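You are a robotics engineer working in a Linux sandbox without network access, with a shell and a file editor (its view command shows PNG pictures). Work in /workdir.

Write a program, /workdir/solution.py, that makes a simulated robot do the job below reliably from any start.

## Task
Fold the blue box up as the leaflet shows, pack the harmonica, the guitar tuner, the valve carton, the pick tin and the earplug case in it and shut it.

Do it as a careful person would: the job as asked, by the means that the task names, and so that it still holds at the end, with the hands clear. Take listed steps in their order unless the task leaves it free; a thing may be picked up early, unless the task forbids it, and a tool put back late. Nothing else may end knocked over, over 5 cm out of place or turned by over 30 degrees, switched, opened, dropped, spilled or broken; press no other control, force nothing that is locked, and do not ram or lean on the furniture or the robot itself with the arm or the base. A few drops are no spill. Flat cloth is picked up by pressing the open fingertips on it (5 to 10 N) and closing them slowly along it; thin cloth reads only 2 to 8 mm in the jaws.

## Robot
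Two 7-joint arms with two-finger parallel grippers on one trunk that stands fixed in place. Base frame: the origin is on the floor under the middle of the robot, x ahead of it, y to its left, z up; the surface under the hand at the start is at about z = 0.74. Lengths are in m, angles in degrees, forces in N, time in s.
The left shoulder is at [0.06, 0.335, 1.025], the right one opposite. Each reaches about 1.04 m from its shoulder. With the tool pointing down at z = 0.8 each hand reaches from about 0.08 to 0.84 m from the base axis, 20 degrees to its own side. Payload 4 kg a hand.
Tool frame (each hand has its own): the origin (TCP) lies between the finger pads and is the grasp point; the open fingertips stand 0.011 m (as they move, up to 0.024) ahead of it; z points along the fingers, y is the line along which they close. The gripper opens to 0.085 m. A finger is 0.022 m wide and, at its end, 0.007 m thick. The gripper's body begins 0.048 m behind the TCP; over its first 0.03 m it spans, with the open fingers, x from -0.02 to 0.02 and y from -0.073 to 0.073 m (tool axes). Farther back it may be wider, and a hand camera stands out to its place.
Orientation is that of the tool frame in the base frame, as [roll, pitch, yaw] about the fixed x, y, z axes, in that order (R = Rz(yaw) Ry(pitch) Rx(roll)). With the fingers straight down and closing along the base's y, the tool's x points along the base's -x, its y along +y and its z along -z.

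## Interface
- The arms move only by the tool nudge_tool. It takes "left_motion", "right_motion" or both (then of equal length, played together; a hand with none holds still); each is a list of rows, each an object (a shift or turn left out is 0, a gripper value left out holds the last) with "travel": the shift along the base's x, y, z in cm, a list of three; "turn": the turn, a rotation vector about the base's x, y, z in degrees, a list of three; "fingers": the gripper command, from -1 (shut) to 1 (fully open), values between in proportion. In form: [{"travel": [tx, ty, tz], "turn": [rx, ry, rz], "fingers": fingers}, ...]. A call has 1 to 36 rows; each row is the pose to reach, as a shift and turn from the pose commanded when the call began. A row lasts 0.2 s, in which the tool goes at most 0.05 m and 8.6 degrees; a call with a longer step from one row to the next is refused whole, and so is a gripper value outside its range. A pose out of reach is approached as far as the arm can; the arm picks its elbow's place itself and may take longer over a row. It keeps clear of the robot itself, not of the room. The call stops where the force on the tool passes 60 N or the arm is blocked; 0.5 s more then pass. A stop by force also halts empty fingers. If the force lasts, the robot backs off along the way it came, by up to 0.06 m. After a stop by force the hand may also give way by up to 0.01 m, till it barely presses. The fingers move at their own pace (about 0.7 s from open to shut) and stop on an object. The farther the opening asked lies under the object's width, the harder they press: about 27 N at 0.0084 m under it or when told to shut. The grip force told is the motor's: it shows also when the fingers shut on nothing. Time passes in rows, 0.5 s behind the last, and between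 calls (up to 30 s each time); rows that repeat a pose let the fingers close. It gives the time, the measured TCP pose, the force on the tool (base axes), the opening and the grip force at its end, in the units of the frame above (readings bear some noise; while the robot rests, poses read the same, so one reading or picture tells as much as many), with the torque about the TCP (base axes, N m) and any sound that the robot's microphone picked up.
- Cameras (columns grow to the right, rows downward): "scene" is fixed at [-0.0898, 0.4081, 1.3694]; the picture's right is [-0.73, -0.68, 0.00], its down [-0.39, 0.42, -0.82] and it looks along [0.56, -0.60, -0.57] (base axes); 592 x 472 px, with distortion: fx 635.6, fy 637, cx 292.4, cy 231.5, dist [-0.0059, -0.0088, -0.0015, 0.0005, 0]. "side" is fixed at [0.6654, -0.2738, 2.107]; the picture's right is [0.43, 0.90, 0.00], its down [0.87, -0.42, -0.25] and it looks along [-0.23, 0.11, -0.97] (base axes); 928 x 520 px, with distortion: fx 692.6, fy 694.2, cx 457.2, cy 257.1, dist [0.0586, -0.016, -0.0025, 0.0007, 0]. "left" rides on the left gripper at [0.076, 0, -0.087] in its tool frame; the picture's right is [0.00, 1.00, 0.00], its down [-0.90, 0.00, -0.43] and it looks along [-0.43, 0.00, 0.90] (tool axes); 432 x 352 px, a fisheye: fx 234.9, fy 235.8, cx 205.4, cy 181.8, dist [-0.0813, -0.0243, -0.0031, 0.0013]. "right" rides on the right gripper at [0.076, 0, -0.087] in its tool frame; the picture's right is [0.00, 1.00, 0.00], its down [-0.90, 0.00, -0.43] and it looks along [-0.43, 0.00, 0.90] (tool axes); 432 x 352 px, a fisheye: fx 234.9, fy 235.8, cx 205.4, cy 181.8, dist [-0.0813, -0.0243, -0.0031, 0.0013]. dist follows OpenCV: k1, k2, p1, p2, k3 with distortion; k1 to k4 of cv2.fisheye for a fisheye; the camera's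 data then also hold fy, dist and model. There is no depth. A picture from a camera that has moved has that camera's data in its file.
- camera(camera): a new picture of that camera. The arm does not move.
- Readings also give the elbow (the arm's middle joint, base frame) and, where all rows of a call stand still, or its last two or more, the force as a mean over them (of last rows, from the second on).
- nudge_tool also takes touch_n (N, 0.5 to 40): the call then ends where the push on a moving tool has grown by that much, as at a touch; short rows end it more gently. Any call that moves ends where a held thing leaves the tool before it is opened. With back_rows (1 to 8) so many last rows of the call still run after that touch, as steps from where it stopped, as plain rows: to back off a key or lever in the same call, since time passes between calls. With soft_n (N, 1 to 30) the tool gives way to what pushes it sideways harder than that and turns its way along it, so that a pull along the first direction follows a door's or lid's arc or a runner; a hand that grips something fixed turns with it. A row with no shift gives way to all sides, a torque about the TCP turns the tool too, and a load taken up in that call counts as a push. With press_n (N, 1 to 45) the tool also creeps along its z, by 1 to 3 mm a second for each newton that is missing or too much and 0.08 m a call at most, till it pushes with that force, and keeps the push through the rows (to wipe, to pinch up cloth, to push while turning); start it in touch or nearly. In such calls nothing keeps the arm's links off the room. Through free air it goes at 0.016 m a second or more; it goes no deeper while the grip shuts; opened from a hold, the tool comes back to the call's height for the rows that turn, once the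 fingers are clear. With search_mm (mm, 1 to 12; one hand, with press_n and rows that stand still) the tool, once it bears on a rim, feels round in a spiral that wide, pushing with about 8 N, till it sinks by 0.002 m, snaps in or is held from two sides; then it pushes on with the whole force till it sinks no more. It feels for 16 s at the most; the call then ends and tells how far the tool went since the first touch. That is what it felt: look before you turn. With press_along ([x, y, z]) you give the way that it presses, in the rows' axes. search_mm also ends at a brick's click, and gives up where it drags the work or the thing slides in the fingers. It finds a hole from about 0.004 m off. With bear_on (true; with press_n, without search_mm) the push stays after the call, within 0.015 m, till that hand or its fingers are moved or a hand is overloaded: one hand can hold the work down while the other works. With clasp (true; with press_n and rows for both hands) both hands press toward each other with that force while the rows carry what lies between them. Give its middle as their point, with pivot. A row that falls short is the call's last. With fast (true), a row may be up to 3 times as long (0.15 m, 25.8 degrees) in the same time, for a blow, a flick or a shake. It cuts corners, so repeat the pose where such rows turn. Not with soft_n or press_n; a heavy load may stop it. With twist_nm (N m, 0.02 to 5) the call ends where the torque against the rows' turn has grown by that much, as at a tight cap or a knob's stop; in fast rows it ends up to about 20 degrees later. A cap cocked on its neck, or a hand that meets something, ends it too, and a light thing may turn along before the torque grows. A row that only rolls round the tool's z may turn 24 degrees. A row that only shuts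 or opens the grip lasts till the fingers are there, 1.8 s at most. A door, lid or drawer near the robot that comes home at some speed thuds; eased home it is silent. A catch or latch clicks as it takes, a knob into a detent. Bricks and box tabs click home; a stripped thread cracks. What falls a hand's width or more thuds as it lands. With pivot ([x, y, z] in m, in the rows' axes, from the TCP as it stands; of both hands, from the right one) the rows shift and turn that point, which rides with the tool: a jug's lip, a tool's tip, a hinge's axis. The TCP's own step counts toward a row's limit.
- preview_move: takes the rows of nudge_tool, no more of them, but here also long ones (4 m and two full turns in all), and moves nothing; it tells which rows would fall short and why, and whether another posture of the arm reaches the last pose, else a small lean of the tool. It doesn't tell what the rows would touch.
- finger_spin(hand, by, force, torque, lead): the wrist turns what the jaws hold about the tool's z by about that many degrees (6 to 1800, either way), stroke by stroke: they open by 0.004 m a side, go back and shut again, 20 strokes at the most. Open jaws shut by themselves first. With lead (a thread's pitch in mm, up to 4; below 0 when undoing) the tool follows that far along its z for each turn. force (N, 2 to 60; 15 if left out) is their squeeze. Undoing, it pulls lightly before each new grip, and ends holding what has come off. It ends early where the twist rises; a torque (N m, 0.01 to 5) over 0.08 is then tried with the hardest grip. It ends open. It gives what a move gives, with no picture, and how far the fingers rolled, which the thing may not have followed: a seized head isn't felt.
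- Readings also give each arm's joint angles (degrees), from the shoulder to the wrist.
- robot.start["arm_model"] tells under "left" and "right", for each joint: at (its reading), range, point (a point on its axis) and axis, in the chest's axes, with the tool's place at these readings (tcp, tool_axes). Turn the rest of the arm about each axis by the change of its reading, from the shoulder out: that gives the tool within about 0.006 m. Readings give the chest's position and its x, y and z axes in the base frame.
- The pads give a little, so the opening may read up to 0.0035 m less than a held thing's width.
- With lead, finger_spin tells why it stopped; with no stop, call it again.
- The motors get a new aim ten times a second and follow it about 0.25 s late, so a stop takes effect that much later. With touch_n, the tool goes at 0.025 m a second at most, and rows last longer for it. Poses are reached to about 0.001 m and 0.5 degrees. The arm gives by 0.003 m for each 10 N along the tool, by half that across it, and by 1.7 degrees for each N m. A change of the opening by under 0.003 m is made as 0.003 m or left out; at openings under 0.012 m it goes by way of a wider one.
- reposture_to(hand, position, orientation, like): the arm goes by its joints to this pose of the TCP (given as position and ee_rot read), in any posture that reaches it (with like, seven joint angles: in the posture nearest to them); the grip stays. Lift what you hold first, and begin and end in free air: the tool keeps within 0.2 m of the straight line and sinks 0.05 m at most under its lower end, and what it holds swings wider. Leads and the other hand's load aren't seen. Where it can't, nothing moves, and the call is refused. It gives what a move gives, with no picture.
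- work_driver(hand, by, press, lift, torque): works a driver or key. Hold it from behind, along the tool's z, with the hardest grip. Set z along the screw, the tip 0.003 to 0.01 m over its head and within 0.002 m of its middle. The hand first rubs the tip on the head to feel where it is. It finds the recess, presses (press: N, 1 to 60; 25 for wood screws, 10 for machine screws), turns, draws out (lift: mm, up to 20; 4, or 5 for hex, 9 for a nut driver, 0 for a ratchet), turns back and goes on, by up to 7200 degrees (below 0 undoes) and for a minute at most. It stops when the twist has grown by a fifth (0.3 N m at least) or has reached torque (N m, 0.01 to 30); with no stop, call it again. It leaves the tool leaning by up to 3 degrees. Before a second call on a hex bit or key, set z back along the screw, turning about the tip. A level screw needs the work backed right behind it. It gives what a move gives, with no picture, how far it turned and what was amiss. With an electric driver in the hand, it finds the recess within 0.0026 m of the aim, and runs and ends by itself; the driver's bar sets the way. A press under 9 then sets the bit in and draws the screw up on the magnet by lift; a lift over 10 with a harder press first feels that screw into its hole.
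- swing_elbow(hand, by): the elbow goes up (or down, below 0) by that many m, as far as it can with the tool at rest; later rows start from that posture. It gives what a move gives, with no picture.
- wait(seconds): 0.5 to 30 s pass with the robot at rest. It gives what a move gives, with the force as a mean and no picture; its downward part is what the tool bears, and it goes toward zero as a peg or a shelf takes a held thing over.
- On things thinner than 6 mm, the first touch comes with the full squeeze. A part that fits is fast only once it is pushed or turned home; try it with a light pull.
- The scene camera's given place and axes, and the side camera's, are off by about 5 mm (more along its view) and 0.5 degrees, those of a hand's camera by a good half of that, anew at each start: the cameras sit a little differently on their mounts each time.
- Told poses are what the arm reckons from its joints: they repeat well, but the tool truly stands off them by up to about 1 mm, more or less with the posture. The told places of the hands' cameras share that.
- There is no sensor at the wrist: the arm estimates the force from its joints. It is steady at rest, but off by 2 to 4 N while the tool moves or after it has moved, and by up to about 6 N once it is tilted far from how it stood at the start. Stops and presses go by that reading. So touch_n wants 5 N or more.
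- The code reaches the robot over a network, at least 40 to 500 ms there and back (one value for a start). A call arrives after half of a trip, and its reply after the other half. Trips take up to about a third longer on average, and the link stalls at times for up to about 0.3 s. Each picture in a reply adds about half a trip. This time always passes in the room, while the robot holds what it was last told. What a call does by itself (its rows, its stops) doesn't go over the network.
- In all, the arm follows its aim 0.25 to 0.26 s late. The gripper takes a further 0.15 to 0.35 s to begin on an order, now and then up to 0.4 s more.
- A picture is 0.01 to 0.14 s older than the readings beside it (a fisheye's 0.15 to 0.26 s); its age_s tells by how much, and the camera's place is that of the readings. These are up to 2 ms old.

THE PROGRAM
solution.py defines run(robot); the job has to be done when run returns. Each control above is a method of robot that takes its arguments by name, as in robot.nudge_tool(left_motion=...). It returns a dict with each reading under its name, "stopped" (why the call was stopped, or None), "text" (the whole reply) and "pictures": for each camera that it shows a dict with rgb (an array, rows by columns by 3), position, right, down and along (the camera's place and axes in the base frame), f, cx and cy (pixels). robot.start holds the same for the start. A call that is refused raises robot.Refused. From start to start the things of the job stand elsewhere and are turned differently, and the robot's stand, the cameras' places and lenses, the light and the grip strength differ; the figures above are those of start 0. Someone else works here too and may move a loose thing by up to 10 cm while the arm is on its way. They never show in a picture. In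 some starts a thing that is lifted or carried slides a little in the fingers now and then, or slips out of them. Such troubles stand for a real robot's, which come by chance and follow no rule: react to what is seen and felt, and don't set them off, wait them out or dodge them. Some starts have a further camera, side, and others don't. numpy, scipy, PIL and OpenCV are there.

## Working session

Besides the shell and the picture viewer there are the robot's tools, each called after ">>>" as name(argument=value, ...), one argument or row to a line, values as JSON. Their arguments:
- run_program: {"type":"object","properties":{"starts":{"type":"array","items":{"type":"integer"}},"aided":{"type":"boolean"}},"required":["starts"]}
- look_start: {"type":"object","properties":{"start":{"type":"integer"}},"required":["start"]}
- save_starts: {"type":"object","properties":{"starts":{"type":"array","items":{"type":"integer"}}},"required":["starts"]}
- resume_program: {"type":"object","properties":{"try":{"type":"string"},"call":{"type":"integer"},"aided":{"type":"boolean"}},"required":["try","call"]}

Start 0 reads:
t: 0.0
left_position: [0.5105, 0.1852, 1.0143]
left_ee_rot: [-180.0, -0.1, -179.9]
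left_force: [0.0, 0.0, 0.0]
left_ft_torque: [0.0, 0.0, 0.0]
left_grip_width: 0.0853
left_gripper_force: 0.0
left_joint angles: [-4.5, 28.2, -35.6, 80.8, 16.5, 76.3, 148.1]
left_elbow: [0.2551, 0.3519, 1.397]
right_position: [0.4847, -0.2457, 1.0187]
right_ee_rot: [180.0, 0.0, 180.0]
right_force: [0.0, 0.0, 0.0]
right_ft_torque: [0.0, 0.0, 0.0]
right_grip_width: 0.0853
right_gripper_force: 0.0
right_joint angles: [-23.8, 27.3, -53.5, 87.9, 22.3, 76.2, 148.0]
right_elbow: [0.229, -0.4129, 1.4009]
chest position: [0.0, -0.0, 1.0247]
chest axes: [[1.0, 0.0, 0.0], [0.0, 1.0, 0.0], [0.0, 0.0, 1.0]]
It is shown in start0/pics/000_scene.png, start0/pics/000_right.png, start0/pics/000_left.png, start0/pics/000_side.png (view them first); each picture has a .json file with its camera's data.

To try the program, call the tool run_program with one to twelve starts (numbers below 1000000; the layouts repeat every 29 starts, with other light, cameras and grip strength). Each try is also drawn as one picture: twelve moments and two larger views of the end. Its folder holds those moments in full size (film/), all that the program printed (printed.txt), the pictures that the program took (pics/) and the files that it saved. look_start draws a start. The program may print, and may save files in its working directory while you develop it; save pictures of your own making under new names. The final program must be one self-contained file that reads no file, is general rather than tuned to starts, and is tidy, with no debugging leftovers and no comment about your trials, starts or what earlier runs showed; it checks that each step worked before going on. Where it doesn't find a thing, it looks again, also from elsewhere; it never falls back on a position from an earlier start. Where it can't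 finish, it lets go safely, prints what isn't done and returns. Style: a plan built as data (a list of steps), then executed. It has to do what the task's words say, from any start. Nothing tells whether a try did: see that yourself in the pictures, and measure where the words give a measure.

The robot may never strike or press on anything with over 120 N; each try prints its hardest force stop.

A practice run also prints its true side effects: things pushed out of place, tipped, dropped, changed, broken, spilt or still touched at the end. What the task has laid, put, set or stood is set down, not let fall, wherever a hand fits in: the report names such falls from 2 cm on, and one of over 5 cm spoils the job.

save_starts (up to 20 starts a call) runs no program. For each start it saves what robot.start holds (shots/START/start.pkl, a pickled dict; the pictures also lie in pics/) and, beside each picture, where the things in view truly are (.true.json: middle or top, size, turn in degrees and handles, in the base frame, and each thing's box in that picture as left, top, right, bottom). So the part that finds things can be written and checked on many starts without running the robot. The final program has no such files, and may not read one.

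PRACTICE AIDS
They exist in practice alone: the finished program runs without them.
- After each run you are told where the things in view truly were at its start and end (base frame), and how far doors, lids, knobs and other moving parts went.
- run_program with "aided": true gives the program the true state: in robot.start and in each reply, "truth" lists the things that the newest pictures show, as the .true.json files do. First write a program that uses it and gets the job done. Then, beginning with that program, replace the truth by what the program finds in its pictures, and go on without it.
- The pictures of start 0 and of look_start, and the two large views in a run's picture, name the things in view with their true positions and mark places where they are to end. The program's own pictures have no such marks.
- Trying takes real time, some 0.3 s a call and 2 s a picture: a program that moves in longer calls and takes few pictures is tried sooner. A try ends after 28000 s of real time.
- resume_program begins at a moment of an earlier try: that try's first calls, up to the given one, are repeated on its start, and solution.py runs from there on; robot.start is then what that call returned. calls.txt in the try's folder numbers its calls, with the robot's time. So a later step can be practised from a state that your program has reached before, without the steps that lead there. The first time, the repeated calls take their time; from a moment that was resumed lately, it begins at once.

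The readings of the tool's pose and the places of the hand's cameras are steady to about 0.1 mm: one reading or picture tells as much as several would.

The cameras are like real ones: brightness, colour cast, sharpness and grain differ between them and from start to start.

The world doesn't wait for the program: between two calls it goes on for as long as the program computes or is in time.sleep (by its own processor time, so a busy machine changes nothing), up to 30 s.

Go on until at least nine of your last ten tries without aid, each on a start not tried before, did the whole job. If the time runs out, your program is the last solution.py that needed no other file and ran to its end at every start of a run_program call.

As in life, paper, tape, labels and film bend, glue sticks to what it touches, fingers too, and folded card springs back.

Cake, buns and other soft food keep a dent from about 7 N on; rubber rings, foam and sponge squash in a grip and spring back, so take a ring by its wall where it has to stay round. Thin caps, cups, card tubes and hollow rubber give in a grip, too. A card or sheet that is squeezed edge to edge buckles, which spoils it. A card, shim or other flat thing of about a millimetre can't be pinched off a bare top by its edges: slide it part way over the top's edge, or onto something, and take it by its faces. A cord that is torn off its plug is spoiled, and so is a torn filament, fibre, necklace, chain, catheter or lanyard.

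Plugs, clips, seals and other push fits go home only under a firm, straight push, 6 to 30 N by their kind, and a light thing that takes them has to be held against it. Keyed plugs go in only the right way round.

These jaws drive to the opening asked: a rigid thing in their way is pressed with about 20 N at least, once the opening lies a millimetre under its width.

```bash
cd /workdir && ls -laR . | head -50 && cat start0/pics/*.json | head -150; nproc; free -g; python3 -c "import cv2, scipy, numpy; print(cv2.__version__, scipy.__version__, numpy.__version__)"; python3 --version
```

```text
.:
total 16
drwxr-xr-x  4 agent agent 4096 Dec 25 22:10 .
drwxr-xr-x 22 root  root  4096 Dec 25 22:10 ..
drwxr-xr-x  2 agent agent 4096 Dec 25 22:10 pics
drwxr-xr-x  3 agent agent 4096 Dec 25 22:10 start0

./pics:
total 8
drwxr-xr-x 2 agent agent 4096 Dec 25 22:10 .
drwxr-xr-x 4 agent agent 4096 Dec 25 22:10 ..

./start0:
total 12
drwxr-xr-x 3 agent agent 4096 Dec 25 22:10 .
drwxr-xr-x 4 agent agent 4096 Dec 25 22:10 ..
drwxr-xr-x 2 agent agent 4096 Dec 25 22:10 pics

./start0/pics:
total 1568
drwxr-xr-x 2 agent agent   4096 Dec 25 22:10 .
drwxr-xr-x 3 agent agent   4096 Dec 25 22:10 ..
-rw-r--r-- 1 agent agent    274 Jan  1  1970 000_left.json
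-rw-r--r-- 1 agent agent 224460 Jan  1  1970 000_left.png
-rw-r--r-- 1 agent agent    276 Jan  1  1970 000_right.json
-rw-r--r-- 1 agent agent 244350 Jan  1  1970 000_right.png
-rw-r--r-- 1 agent agent    280 Jan  1  1970 000_scene.json
-rw-r--r-- 1 agent agent 387778 Jan  1  1970 000_scene.png
-rw-r--r-- 1 agent agent    274 Jan  1  1970 000_side.json
-rw-r--r-- 1 agent agent 718089 Jan  1  1970 000_side.png
{"position": [0.4344, 0.1855, 1.1016], "right": [-0.0015, 1.0, -0.0001], "down": [0.9034, 0.0014, 0.4287], "along": [0.4287, 0.0005, -0.9034], "f": 234.9, "cx": 205.4, "cy": 181.8, "fy": 235.8, "dist": [-0.0813, -0.0243, -0.0031, 0.0013], "model": "fisheye", "age_s": 0.195}{"position": [0.4088, -0.2456, 1.1057], "right": [-0.0012, 1.0, -0.0008], "down": [0.9028, 0.0014, 0.4301], "along": [0.4301, -0.0002, -0.9028], "f": 234.9, "cx": 205.4, "cy": 181.8, "fy": 235.8, "dist": [-0.0813, -0.0243, -0.0031, 0.0013], "model": "fisheye", "age_s": 0.222}{"position": [-0.0898, 0.4081, 1.3694], "right": [-0.7346, -0.6785, 0.0], "down": [-0.3883, 0.4204, -0.8201], "along": [0.5564, -0.6024, -0.5723], "f": 635.6, "cx": 292.4, "cy": 231.5, "fy": 637.0, "dist": [-0.0059, -0.0088, -0.0015, 0.0005, 0], "model": "radial", "age_s": 0.092}{"position": [0.6654, -0.2738, 2.107], "right": [0.4293, 0.9032, 0.0], "down": [0.8743, -0.4155, -0.2509], "along": [-0.2266, 0.1077, -0.968], "f": 692.6, "cx": 457.2, "cy": 257.1, "fy": 694.2, "dist": [0.0586, -0.016, -0.0025, 0.0007, 0], "model": "radial", "age_s": 0.081}2
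               total        used        free      shared  buff/cache   available
Mem:               3           0           3           0           0           3
Swap:              0           0           0
4.12.0 1.16.1 2.3.5
Python 3.13.15
```

View /workdir/start0/pics/000_scene.png

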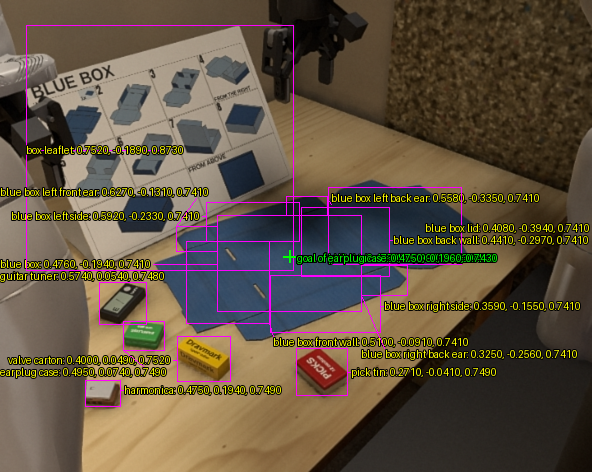

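View /workdir/start0/pics/000_side.png

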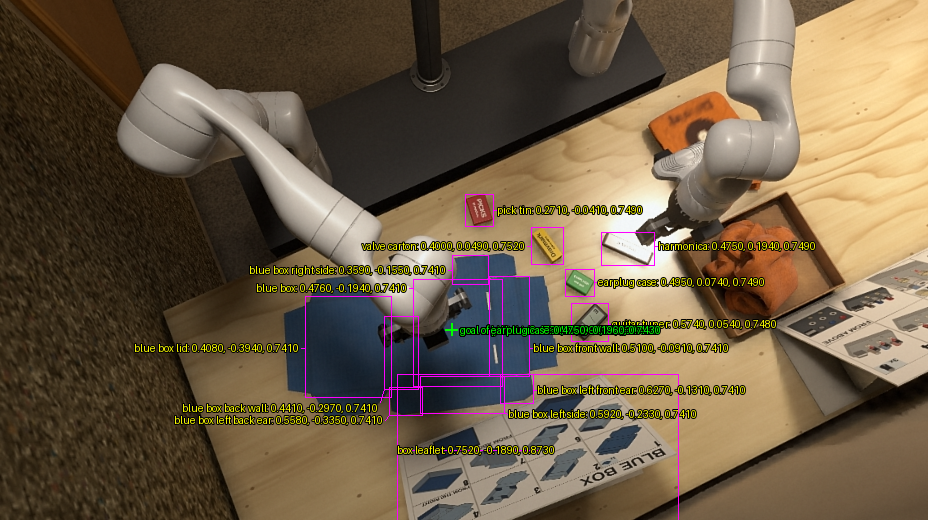

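View /workdir/start0/pics/000_left.png

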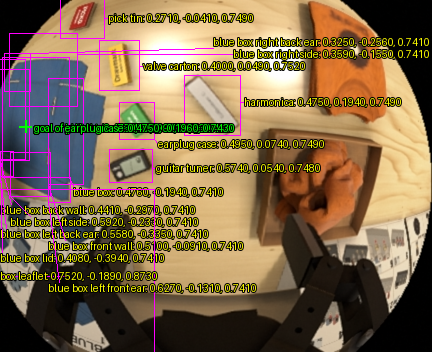

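View /workdir/start0/pics/000_right.png

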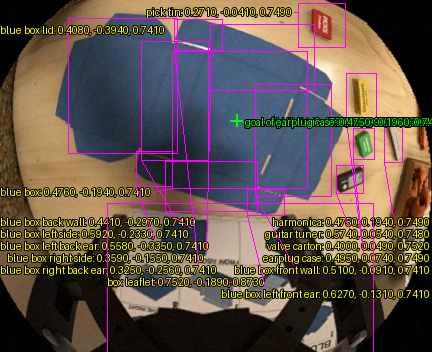

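>>> save_starts(
  starts=[0,1,2,3,4,5,6,7,8,9,10,11,12,13,14,15,16,17,18,19],
)

```text
shots/0: start.pkl, pics/000_scene.true.json, pics/000_right.true.json, pics/000_left.true.json, pics/000_side.true.json
shots/1: start.pkl, pics/000_scene.true.json, pics/000_right.true.json, pics/000_left.true.json, pics/000_side.true.json
shots/2: start.pkl, pics/000_scene.true.json, pics/000_right.true.json, pics/000_left.true.json, pics/000_side.true.json
shots/3: start.pkl, pics/000_scene.true.json, pics/000_right.true.json, pics/000_left.true.json, pics/000_side.true.json
shots/4: start.pkl, pics/000_scene.true.json, pics/000_right.true.json, pics/000_left.true.json, pics/000_side.true.json
shots/5: start.pkl, pics/000_scene.true.json, pics/000_right.true.json, pics/000_left.true.json, pics/000_side.true.json
shots/6: start.pkl, pics/000_scene.true.json, pics/000_right.true.json, pics/000_left.true.json, pics/000_side.true.json
shots/7: start.pkl, pics/000_scene.true.json, pics/000_right.true.json, pics/000_left.true.json, pics/000_side.true.json
shots/8: start.pkl, pics/000_scene.true.json, pics/000_right.true.json, pics/000_left.true.json, pics/000_side.true.json
shots/9: start.pkl, pics/000_scene.true.json, pics/000_right.true.json, pics/000_left.true.json, pics/000_side.true.json
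shots/10: start.pkl, pics/000_scene.true.json, pics/000_right.true.json, pics/000_left.true.json, pics/000_side.true.json
shots/11: start.pkl, pics/000_scene.true.json, pics/000_right.true.json, pics/000_left.true.json, pics/000_side.true.json
shots/12: start.pkl, pics/000_scene.true.json, pics/000_right.true.json, pics/000_left.true.json, pics/000_side.true.json
shots/13: start.pkl, pics/000_scene.true.json, pics/000_right.true.json, pics/000_left.true.json, pics/000_side.true.json
shots/14: start.pkl, pics/000_scene.true.json, pics/000_right.true.json, pics/000_left.true.json, pics/000_side.true.json
shots/15: start.pkl, pics/000_scene.true.json, pics/000_right.true.json, pics/000_left.true.json, pics/000_side.true.json
shots/16: start.pkl, pics/000_scene.true.json, pics/000_right.true.json, pics/000_left.true.json, pics/000_side.true.json
shots/17: start.pkl, pics/000_scene.true.json, pics/000_right.true.json, pics/000_left.true.json, pics/000_side.true.json
shots/18: start.pkl, pics/000_scene.true.json, pics/000_right.true.json, pics/000_left.true.json, pics/000_side.true.json
shots/19: start.pkl, pics/000_scene.true.json, pics/000_right.true.json, pics/000_left.true.json, pics/000_side.true.json
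```

>>> save_starts(
  starts=[20,21,22,23,24,25,26,27,28],
)

```text
shots/20: start.pkl, pics/000_scene.true.json, pics/000_right.true.json, pics/000_left.true.json, pics/000_side.true.json
shots/21: start.pkl, pics/000_scene.true.json, pics/000_right.true.json, pics/000_left.true.json, pics/000_side.true.json
shots/22: start.pkl, pics/000_scene.true.json, pics/000_right.true.json, pics/000_left.true.json, pics/000_side.true.json
shots/23: start.pkl, pics/000_scene.true.json, pics/000_right.true.json, pics/000_left.true.json, pics/000_side.true.json
shots/24: start.pkl, pics/000_scene.true.json, pics/000_right.true.json, pics/000_left.true.json, pics/000_side.true.json
shots/25: start.pkl, pics/000_scene.true.json, pics/000_right.true.json, pics/000_left.true.json, pics/000_side.true.json
shots/26: start.pkl, pics/000_scene.true.json, pics/000_right.true.json, pics/000_left.true.json, pics/000_side.true.json
shots/27: start.pkl, pics/000_scene.true.json, pics/000_right.true.json, pics/000_left.true.json, pics/000_side.true.json
shots/28: start.pkl, pics/000_scene.true.json, pics/000_right.true.json, pics/000_left.true.json, pics/000_side.true.json
```

```bash
cd /workdir && ls shots/0 shots/0/pics && python3 -c "
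import json
d=json.load(open('shots/0/pics/000_side.true.json'))
for x in (d if isinstance(d,list) else d.items()): print(x)
import pickle
s=pickle.load(open('shots/0/start.pkl','rb'))
for k,v in s.items():
    if k=='pictures':
        for c,p in v.items(): print(c,{a:(b if a!='rgb' else b.shape) for a,b in p.items()})
    else: print(k,v)
"
```

```text
shots/0:
pics
start.pkl

shots/0/pics:
000_left.json
000_left.png
000_left.true.json
000_right.json
000_right.png
000_right.true.json
000_scene.json
000_scene.png
000_scene.true.json
000_side.json
000_side.png
000_side.true.json
('time_s', 0.0)
('things', [{'name': 'blue box', 'centre': [0.476, -0.194, 0.741], 'size': [0.193, 0.163, 0.003], 'yaw': 161.0, 'tilt': 0, 'foot_top_z': [0.74, 0.743], 'box': [413, 279, 502, 386]}, {'name': 'harmonica', 'centre': [0.475, 0.194, 0.749], 'size': [0.102, 0.028, 0.019], 'yaw': -141.0, 'tilt': 0, 'foot_top_z': [0.74, 0.759], 'box': [601, 232, 654, 265]}, {'name': 'blue box inside', 'top': [0.475, -0.196, 0.743], 'size': [0.166, 0.126], 'yaw': 161.0}, {'name': 'guitar tuner', 'centre': [0.574, 0.054, 0.748], 'size': [0.07, 0.036, 0.017], 'yaw': -70.0, 'tilt': 0, 'foot_top_z': [0.74, 0.757], 'box': [571, 303, 608, 341]}, {'name': 'valve carton', 'centre': [0.4, 0.049, 0.752], 'size': [0.07, 0.025, 0.025], 'yaw': -171.0, 'tilt': 0, 'foot_top_z': [0.74, 0.765], 'box': [531, 227, 563, 264]}, {'name': 'pick tin', 'centre': [0.271, -0.041, 0.749], 'size': [0.059, 0.041, 0.018], 'yaw': -9.0, 'tilt': 0, 'foot_top_z': [0.74, 0.758], 'box': [465, 194, 493, 226]}, {'name': 'earplug case', 'centre': [0.495, 0.074, 0.749], 'size': [0.048, 0.034, 0.019], 'yaw': 32.0, 'tilt': 0, 'foot_top_z': [0.74, 0.759], 'box': [565, 269, 594, 296]}, {'name': 'blue box back wall', 'centre': [0.441, -0.297, 0.741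], 'moves': 'turns', 'axis': [-0.95, 0.32, 0.0], 'pivot': [0.449, -0.271, 0.741], 'now': -0.0, 'shut_open': [90.0, 0.0], 'box': [384, 316, 418, 389]}, {'name': 'blue box left side', 'centre': [0.592, -0.233, 0.741], 'moves': 'turns', 'axis': [-0.32, -0.95, 0.0], 'pivot': [0.567, -0.225, 0.741], 'now': 0.0, 'shut_open': [90.0, 0.0], 'box': [420, 376, 504, 413]}, {'name': 'blue box left back ear', 'centre': [0.558, -0.335, 0.741], 'handles': [[0.54, -0.353, 0.741]], 'moves': 'turns', 'axis': [-0.95, 0.32, 0.0], 'pivot': [0.568, -0.308, 0.741], 'now': 0.0, 'shut_open': [90.0, 0.0], 'box': [389, 387, 422, 415]}, {'name': 'blue box right side', 'centre': [0.359, -0.155, 0.741], 'moves': 'turns', 'axis': [0.32, 0.95, 0.0], 'pivot': [0.384, -0.163, 0.741], 'now': 0.0, 'shut_open': [90.0, 0.0], 'box': [452, 255, 488, 284]}, {'name': 'blue box front wall', 'centre': [0.51, -0.091, 0.741], 'moves': 'turns', 'axis': [0.95, -0.32, 0.0], 'pivot': [0.502, -0.117, 0.741], 'now': -0.0, 'shut_open': [90.0, 0.0], 'box': [489, 276, 529, 376]}, {'name': 'blue box right back ear', 'centre': [0.325, -0.256, 0.741], 'handles': [[0.321, -0.279, 0.741]], 'moves': 'turns', 'axis': [-0.95, 0.32, 0.0], 'pivot': [0.333, -0.228, 0.741], 'now': 0.0, 'shut_open': [90.0, 0.0]}, {'name': 'blue box lid', 'centre': [0.408, -0.394, 0.741], 'moves': 'turns', 'axis': [-0.95, 0.32, 0.0], 'pivot': [0.432, -0.321, 0.741], 'now': 0.0, 'shut_open': [90.0, 0.0], 'box': [305, 296, 391, 397]}, {'name': 'box leaflet', 'centre': [0.752, -0.189, 0.873], 'size': [0.42, 0.193, 0.265], 'yaw': -95.0, 'tilt': 0, 'foot_top_z': [0.74, 1.005], 'box': [397, 374, 678, 523]}, {'name': 'blue box left front ear', 'centre': [0.627, -0.131, 0.741], 'handles': [[0.624, -0.107, 0.741]], 'moves': 'turns', 'axis': [0.95, -0.32, 0.0], 'pivot':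 [0.618, -0.16, 0.741], 'now': -0.0, 'shut_open': [90.0, 0.0], 'box': [500, 374, 533, 403]}])
stopped None
text t: 0.0
left_position: [0.5105, 0.1852, 1.0143]
left_ee_rot: [-180.0, -0.1, -179.9]
left_force: [0.0, 0.0, 0.0]
left_ft_torque: [0.0, 0.0, 0.0]
left_grip_width: 0.0853
left_gripper_force: 0.0
left_joint angles: [-4.5, 28.2, -35.6, 80.8, 16.5, 76.3, 148.1]
left_elbow: [0.2551, 0.3519, 1.397]
right_position: [0.4847, -0.2457, 1.0187]
right_ee_rot: [180.0, 0.0, 180.0]
right_force: [0.0, 0.0, 0.0]
right_ft_torque: [0.0, 0.0, 0.0]
right_grip_width: 0.0853
right_gripper_force: 0.0
right_joint angles: [-23.8, 27.3, -53.5, 87.9, 22.3, 76.2, 148.0]
right_elbow: [0.229, -0.4129, 1.4009]
chest position: [0.0, -0.0, 1.0247]
chest axes: [[1.0, 0.0, 0.0], [0.0, 1.0, 0.0], [0.0, 0.0, 1.0]]
t 0.0
left_position [0.5105, 0.1852, 1.0143]
left_ee_rot [-180.0, -0.1, -179.9]
left_force [0.0, 0.0, 0.0]
left_ft_torque [0.0, 0.0, 0.0]
left_grip_width 0.0853
left_gripper_force 0.0
left_joint angles [-4.5, 28.2, -35.6, 80.8, 16.5, 76.3, 148.1]
left_elbow [0.2551, 0.3519, 1.397]
right_position [0.4847, -0.2457, 1.0187]
right_ee_rot [180.0, 0.0, 180.0]
right_force [0.0, 0.0, 0.0]
right_ft_torque [0.0, 0.0, 0.0]
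right_grip_width 0.0853
right_gripper_force 0.0
right_joint angles [-23.8, 27.3, -53.5, 87.9, 22.3, 76.2, 148.0]
right_elbow [0.229, -0.4129, 1.4009]
chest position [0.0, -0.0, 1.0247]
chest axes [[1.0, 0.0, 0.0], [0.0, 1.0, 0.0], [0.0, 0.0, 1.0]]
scene {'position': array([-0.0898,  0.4081,  1.3694]), 'right': array([-0.7346, -0.6785,  0.    ]), 'down': array([-0.3883,  0.4204, -0.8201]), 'along': array([ 0.5564, -0.6024, -0.5723]), 'f': 635.6, 'cx': 292.4, 'cy': 231.5, 'fy': 637.0, 'dist': array([-0.0059, -0.0088, -0.0015,  0.0005,  0.    ]), 'model': 'radial', 'age_s': 0.092, 'rgb': (472, 592, 3)}
right {'position': array([ 0.4088, -0.2456,  1.1057]), 'right': array([-1.2e-03,  1.0e+00, -8.0e-04]), 'down': array([0.9028, 0.0014, 0.4301]), 'along': array([ 4.301e-01, -2.000e-04, -9.028e-01]), 'f': 234.9, 'cx': 205.4, 'cy': 181.8, 'fy': 235.8, 'dist': array([-0.0813, -0.0243, -0.0031,  0.0013]), 'model': 'fisheye', 'age_s': 0.222, 'rgb': (352, 432, 3)}
left {'position': array([0.4344, 0.1855, 1.1016]), 'right': array([-1.5e-03,  1.0e+00, -1.0e-04]), 'down': array([0.9034, 0.0014, 0.4287]), 'along': array([ 4.287e-01,  5.000e-04, -9.034e-01]), 'f': 234.9, 'cx': 205.4, 'cy': 181.8, 'fy': 235.8, 'dist': array([-0.0813, -0.0243, -0.0031,  0.0013]), 'model': 'fisheye', 'age_s': 0.195, 'rgb': (352, 432, 3)}
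side {'position': array([ 0.6654, -0.2738,  2.107 ]), 'right': array([0.4293, 0.9032, 0.    ]), 'down': array([ 0.8743, -0.4155, -0.2509]), 'along': array([-0.2266,  0.1077, -0.968 ]), 'f': 692.6, 'cx': 457.2, 'cy': 257.1, 'fy': 694.2, 'dist': array([ 0.0586, -0.016 , -0.0025,  0.0007,  0.    ]), 'model': 'radial', 'age_s': 0.081, 'rgb': (520, 928, 3)}
arm_model {'left': {'at': [-4.46, 28.24, -35.6, 80.8, 16.45, 76.29, 148.13], 'range': [[-175.0, 175.0], [-126.0, 126.0], [-175.0, 175.0], [2.0, 145.0], [-175.0, 175.0], [-117.0, 117.0], [-175.0, 175.0]], 'point': [[0.06, 0.33, -0.1284], [0.0596, 0.3354, 0.0], [0.1583, 0.3495, 0.1853], [0.2547, 0.3518, 0.3724], [0.4239, 0.2397, 0.3244], [0.5112, 0.1853, 0.2991], [0.5107, 0.1852, 0.1316]], 'axis': [[0.0, 0.0, -1.0], [-0.0778, 0.997, 0.0], [0.4718, 0.0368, 0.8809], [0.448, 0.8505, -0.2755], [0.8251, -0.512, -0.2389], [0.5271, 0.8498, -0.0005], [-0.002, 0.0007, -1.0]], 'slides': [False, False, False, False, False, False, False], 'tcp': [0.5105, 0.1853, -0.0104], 'tool_axes': [[-1.0, -0.001, 0.002], [-0.001, 1.0, 0.0007], [-0.002, 0.0007, -1.0]]}, 'right': {'at': [-23.81, 27.25, -53.53, 87.9, 22.27, 76.18, 148.0], 'range': [[-175.0, 175.0], [-126.0, 126.0], [-175.0, 175.0], [2.0, 145.0], [-175.0, 175.0], [-117.0, 117.0], [-175.0, 175.0]], 'point': [[0.06, -0.33, -0.1284], [0.0578, -0.3349, 0.0], [0.1434, -0.3796, 0.187], [0.2289, -0.4132, 0.3764], [0.3978, -0.3005, 0.3289], [0.4849, -0.2458, 0.3035], [0.4847, -0.2456, 0.1361]], 'axis': [[0.0, 0.0, 1.0], [0.4038, 0.9149, 0.0], [-0.4189, 0.1849, -0.889], [-0.4141, 0.8324, 0.3682], [-0.8229, -0.5152, 0.2393], [-0.5306, 0.8476, 0.0004], [0.0006, -0.0001, 1.0]], 'slides': [False, False, False, False, False, False, False], 'tcp': [0.4846, -0.2456, -0.006], 'tool_axes': [[-1.0, -0.0007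, 0.0006], [-0.0007, 1.0, 0.0001], [-0.0006, 0.0001, -1.0]]}}
```

```bash
cd /workdir && mkdir -p w && cat > w/mont.py <<'EOF'
import sys, cv2, numpy as np
def mont(files, out, cols, scale=1.0, labels=None):
    ims=[cv2.imread(f) if isinstance(f,str) else f for f in files]
    ims=[cv2.resize(i,None,fx=scale,fy=scale,interpolation=cv2.INTER_AREA if scale<1 else cv2.INTER_CUBIC) for i in ims]
    h=max(i.shape[0] for i in ims); w=max(i.shape[1] for i in ims)
    rows=(len(ims)+cols-1)//cols
    M=np.zeros((rows*h,cols*w,3),np.uint8)
    for k,i in enumerate(ims):
        i=i.copy()
        lab=labels[k] if labels else (files[k].split('/')[-1] if isinstance(files[k],str) else str(k))
        cv2.putText(i,lab,(3,14),cv2.FONT_HERSHEY_SIMPLEX,0.45,(0,255,255),1)
        M[(k//cols)*h:(k//cols)*h+i.shape[0],(k%cols)*w:(k%cols)*w+i.shape[1]]=i
    cv2.imwrite(out,M)
if __name__=='__main__':
    mont(sys.argv[4:],sys.argv[1],int(sys.argv[2]),float(sys.argv[3]))
EOF
python3 - <<'EOF'
import sys; sys.path.insert(0,'/workdir/w')
from mont import *
mont([f'/workdir/shots/{i}/pics/000_side.png' for i in range(15)],'/workdir/w/a.png',3,0.68,[str(i) for i in range(15)])
mont([f'/workdir/shots/{i}/pics/000_side.png' for i in range(15,29)],'/workdir/w/b.png',3,0.68,[str(i) for i in range(15,29)])
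mont([f'/workdir/shots/{i}/pics/000_scene.png' for i in range(0,12)],'/workdir/w/c.png',4,0.8,[str(i) for i in range(0,12)])
i=cv2.imread('/workdir/shots/0/pics/000_scene.png')
cv2.imwrite('/workdir/w/d.png',cv2.resize(i[20:270,20:310],None,fx=5,fy=5,interpolation=cv2.INTER_CUBIC))
EOF
```

```text
(no output)
```

View /workdir/w/a.png

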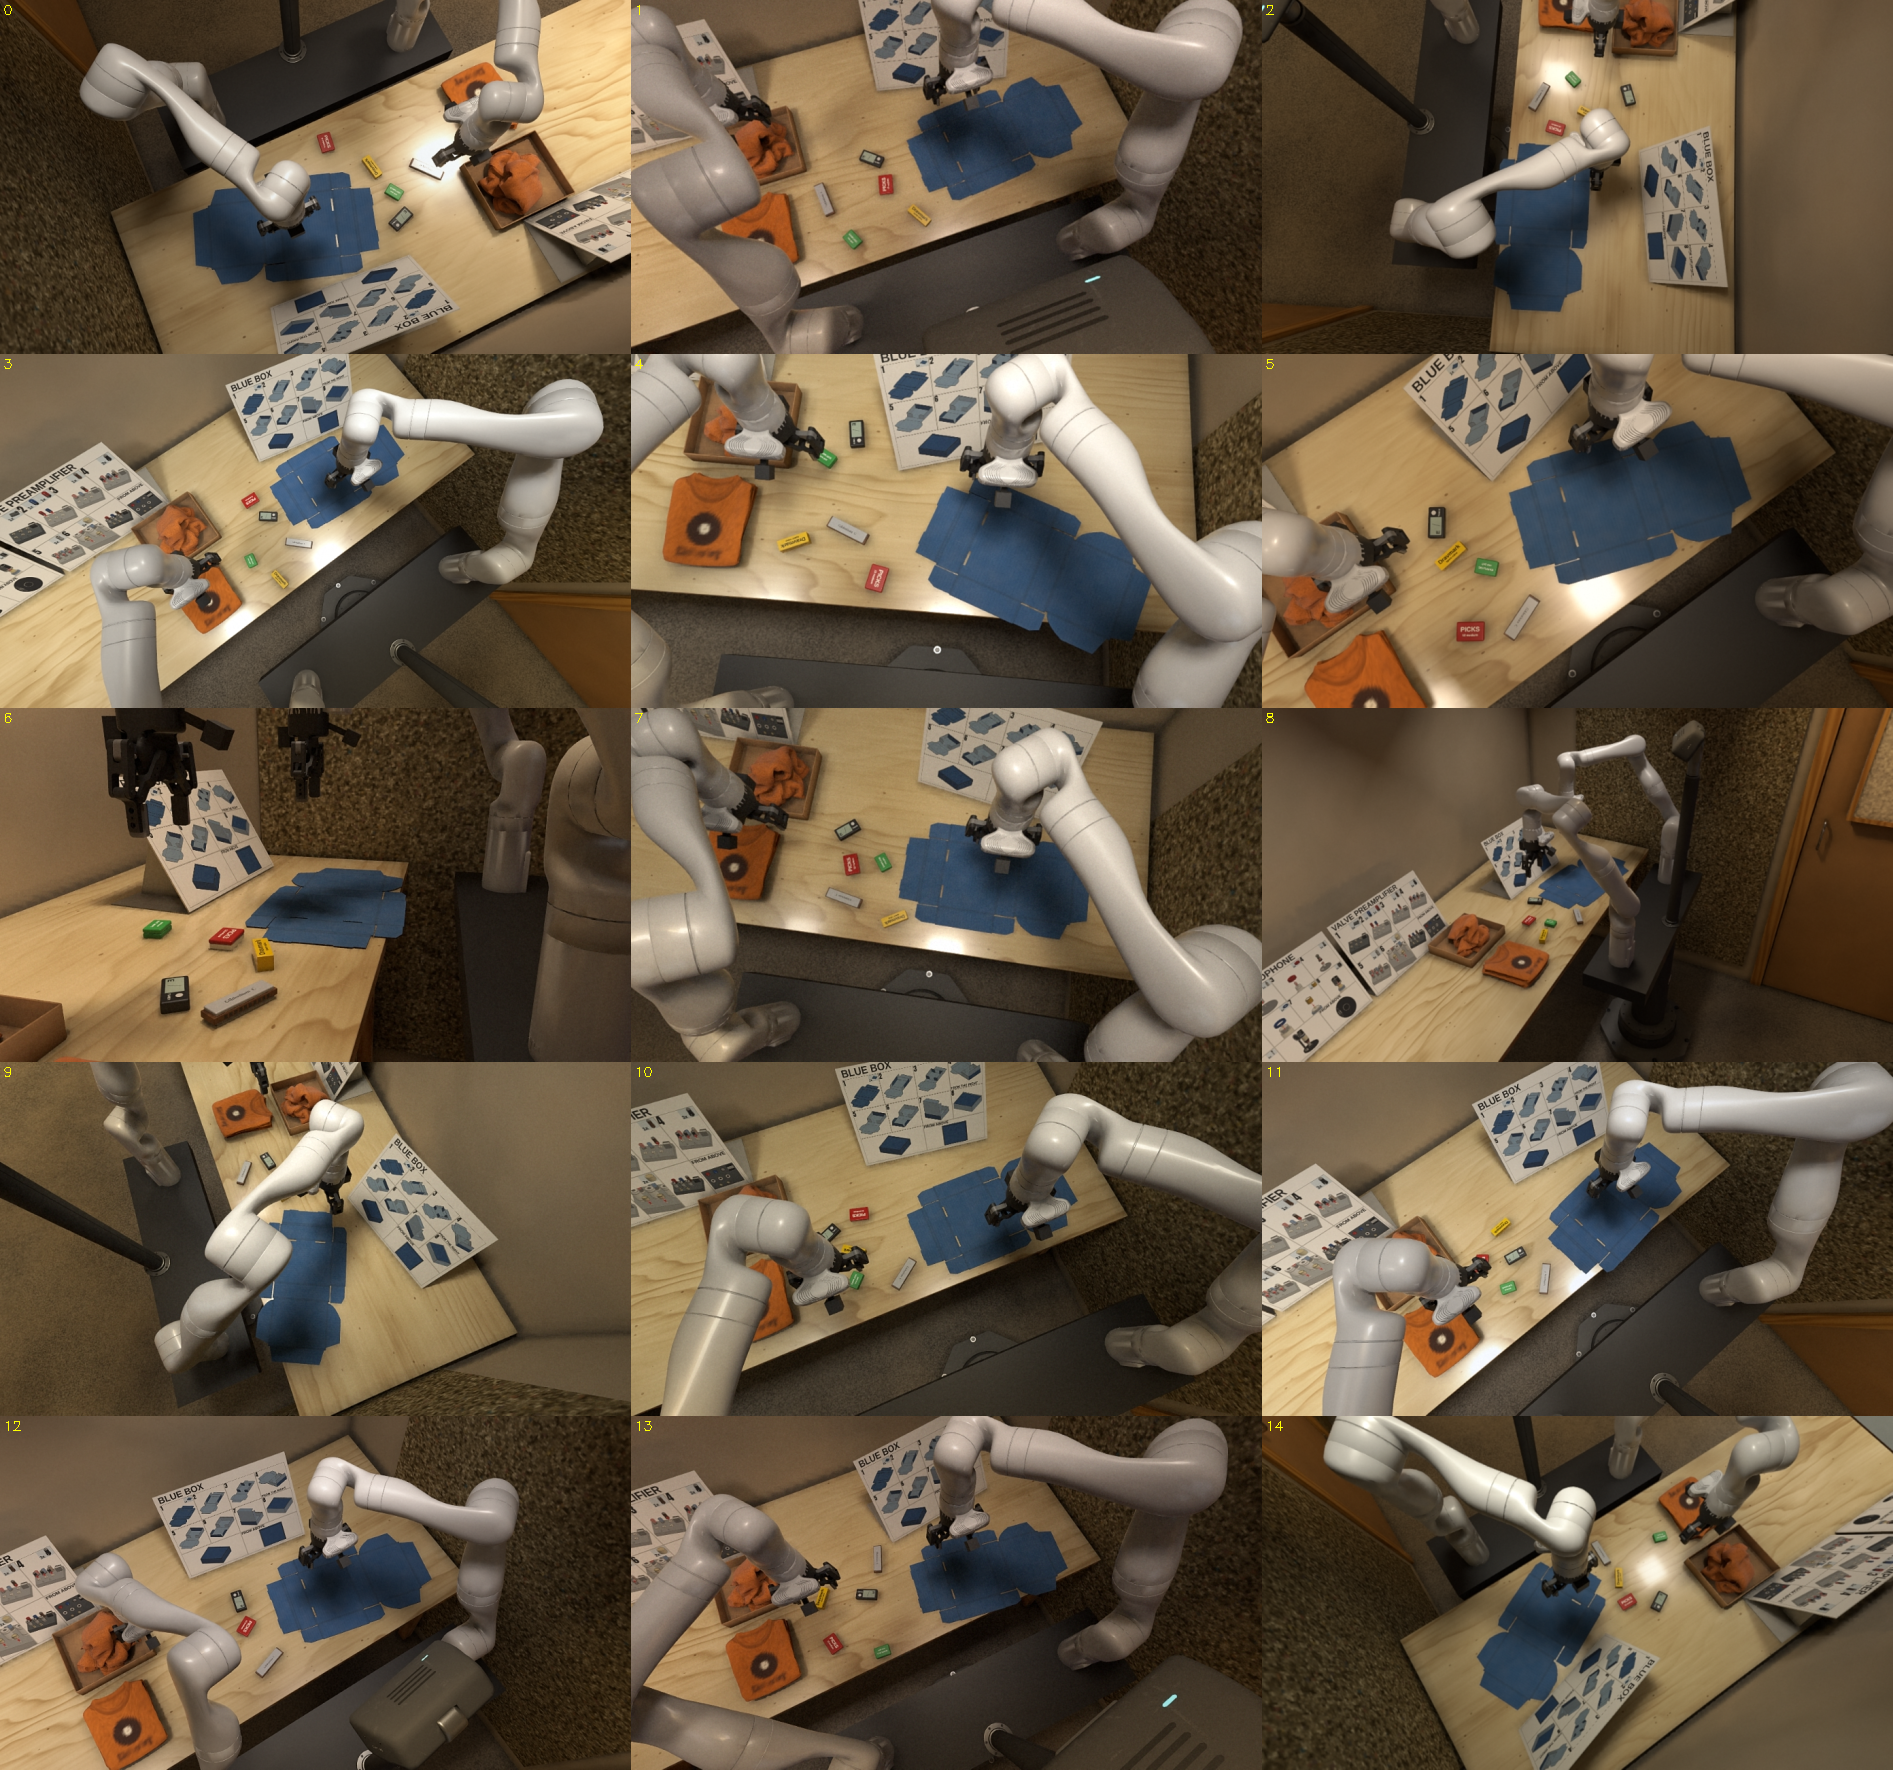

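View /workdir/w/c.png

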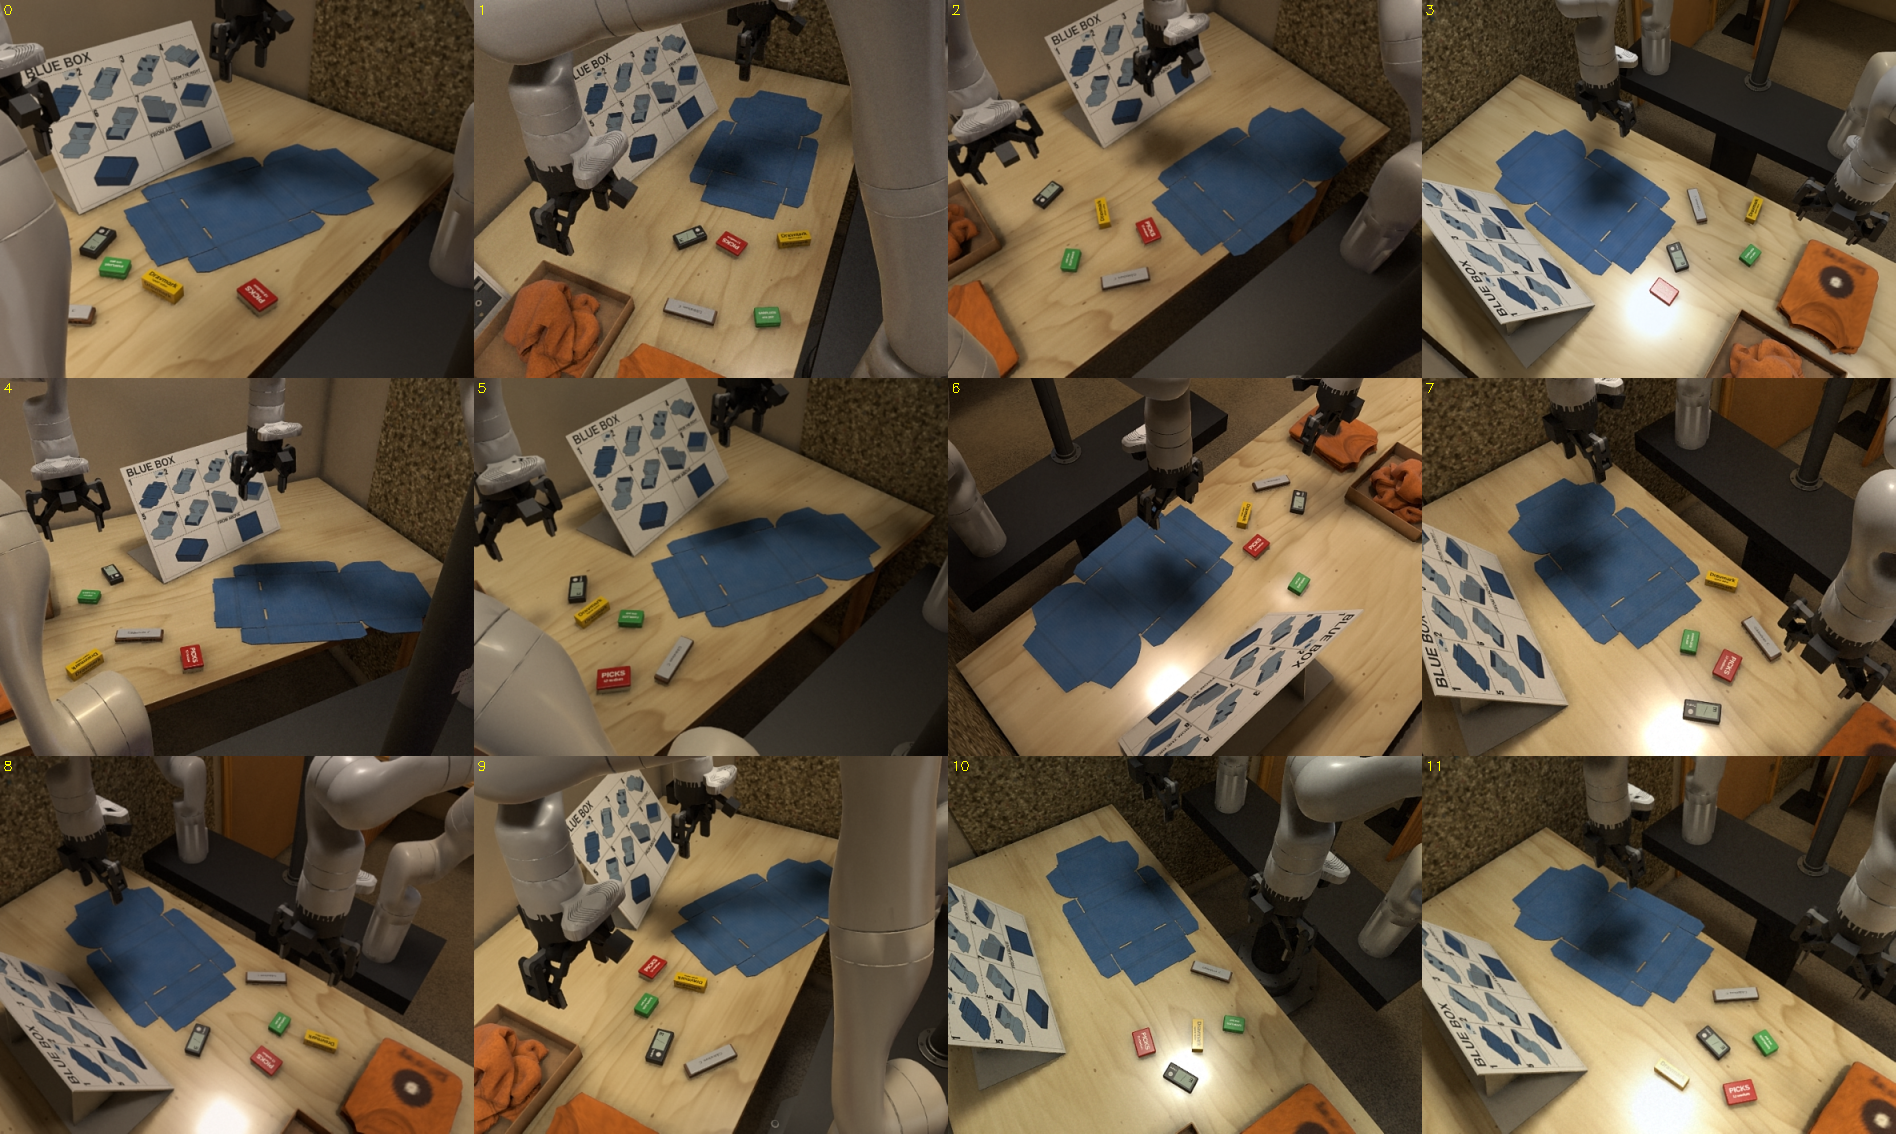

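View /workdir/w/d.png

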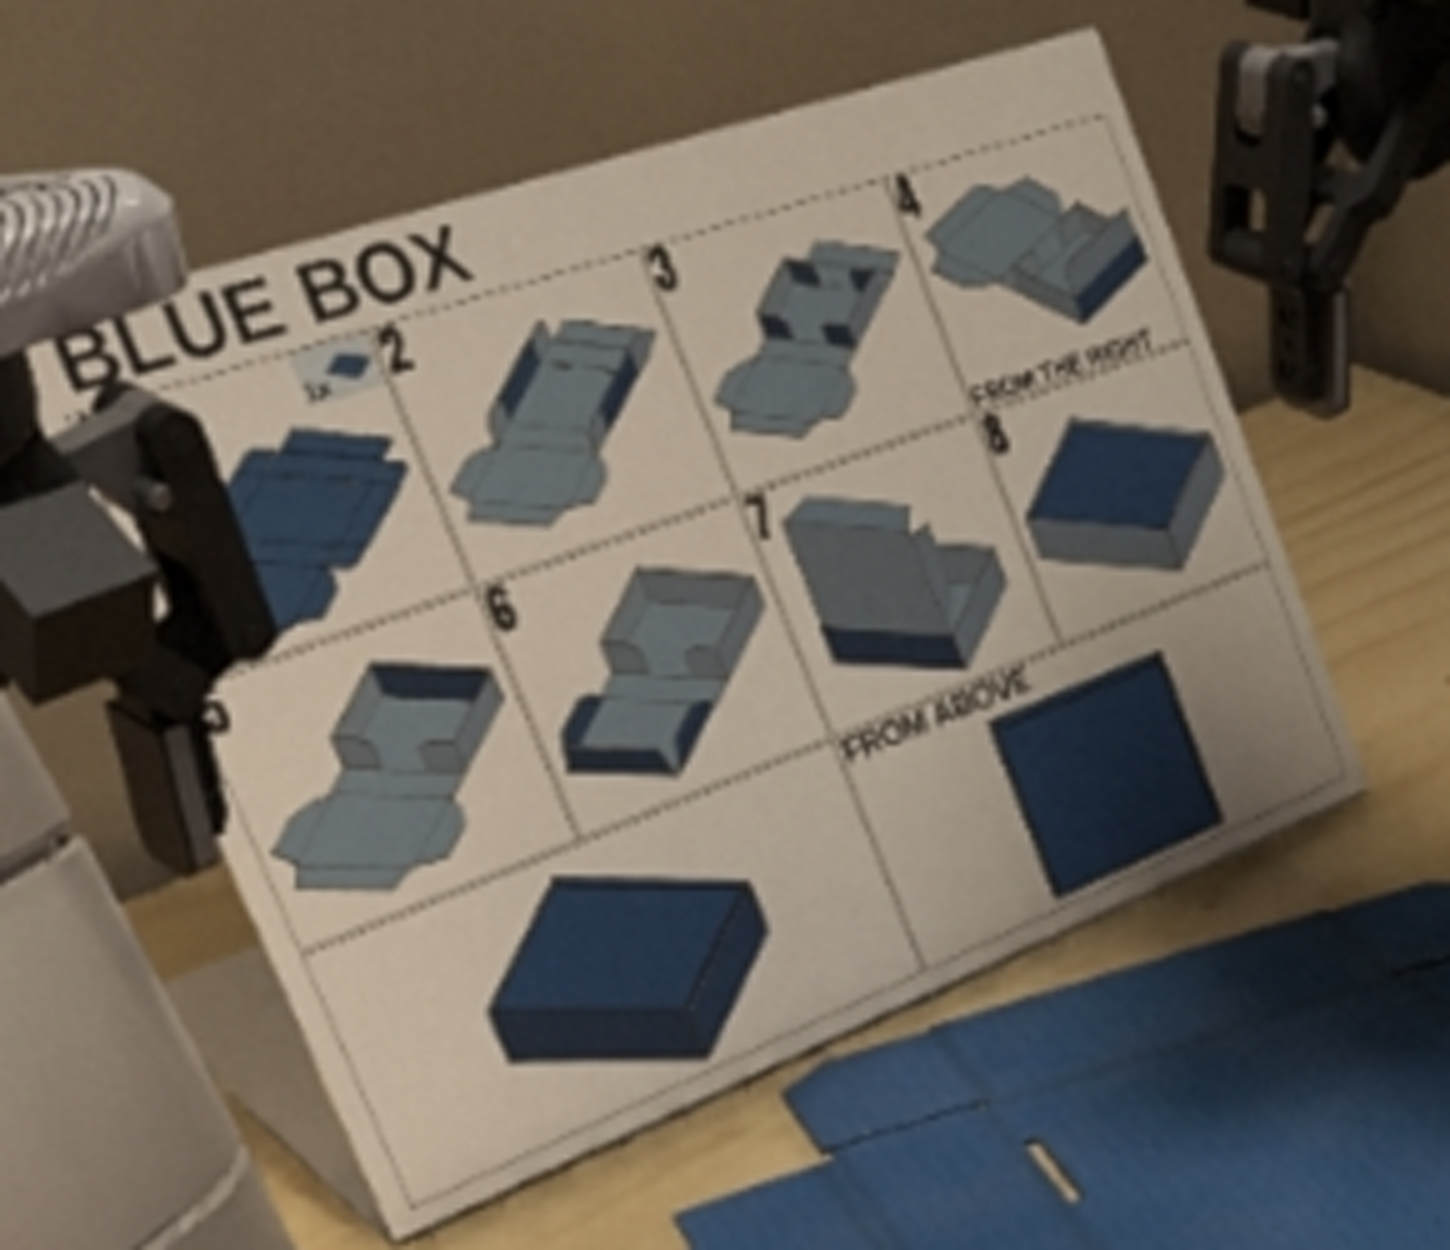

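```bash
cd /workdir && python3 - <<'EOF'
import json,pickle,numpy as np
for i in range(29):
    T={}
    for c in ['scene','side','left','right']:
        try:
            for t in json.load(open(f'shots/{i}/pics/000_{c}.true.json'))['things']: T[t['name']]=t
        except FileNotFoundError: print('no',c)
    s=pickle.load(open(f'shots/{i}/start.pkl','rb'))
    b=T['blue box']; l=T.get('box leaflet')
    print(i,'box',b['centre'],b['size'],b['yaw'],'in',T['blue box inside']['size'],'leaf',l['centre'][:2],l['yaw'], 'L',np.round(s['left_position'],2),'R',np.round(s['right_position'],2), s['chest position'])
    if i<2 or i==28:
        print(sorted(T))
print()
for i in range(29):
    T={}
    for c in ['scene','side','left','right']:
        for t in json.load(open(f'shots/{i}/pics/000_{c}.true.json'))['things']: T[t['name']]=t
    print(i,' '.join(f"{n[:4]}:{T[n]['centre'][:2]}{[int(1000*x) for x in T[n]['size']]}{int(T[n]['yaw'])}" for n in ['harmonica','guitar tuner','valve carton','pick tin','earplug case'] if n in T))
EOF
```

```text
0 box [0.476, -0.194, 0.741] [0.193, 0.163, 0.003] 161.0 in [0.166, 0.126] leaf [0.752, -0.189] -95.0 L [0.51 0.19 1.01] R [ 0.48 -0.25  1.02] [0.0, -0.0, 1.0247]
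['blue box', 'blue box back wall', 'blue box front wall', 'blue box inside', 'blue box left back ear', 'blue box left front ear', 'blue box left side', 'blue box lid', 'blue box right back ear', 'blue box right side', 'box leaflet', 'earplug case', 'guitar tuner', 'harmonica', 'pick tin', 'valve carton']Traceback (most recent call last):
  File "<stdin>", line 10, in <module>
TypeError: 'NoneType' object is not subscriptable
```

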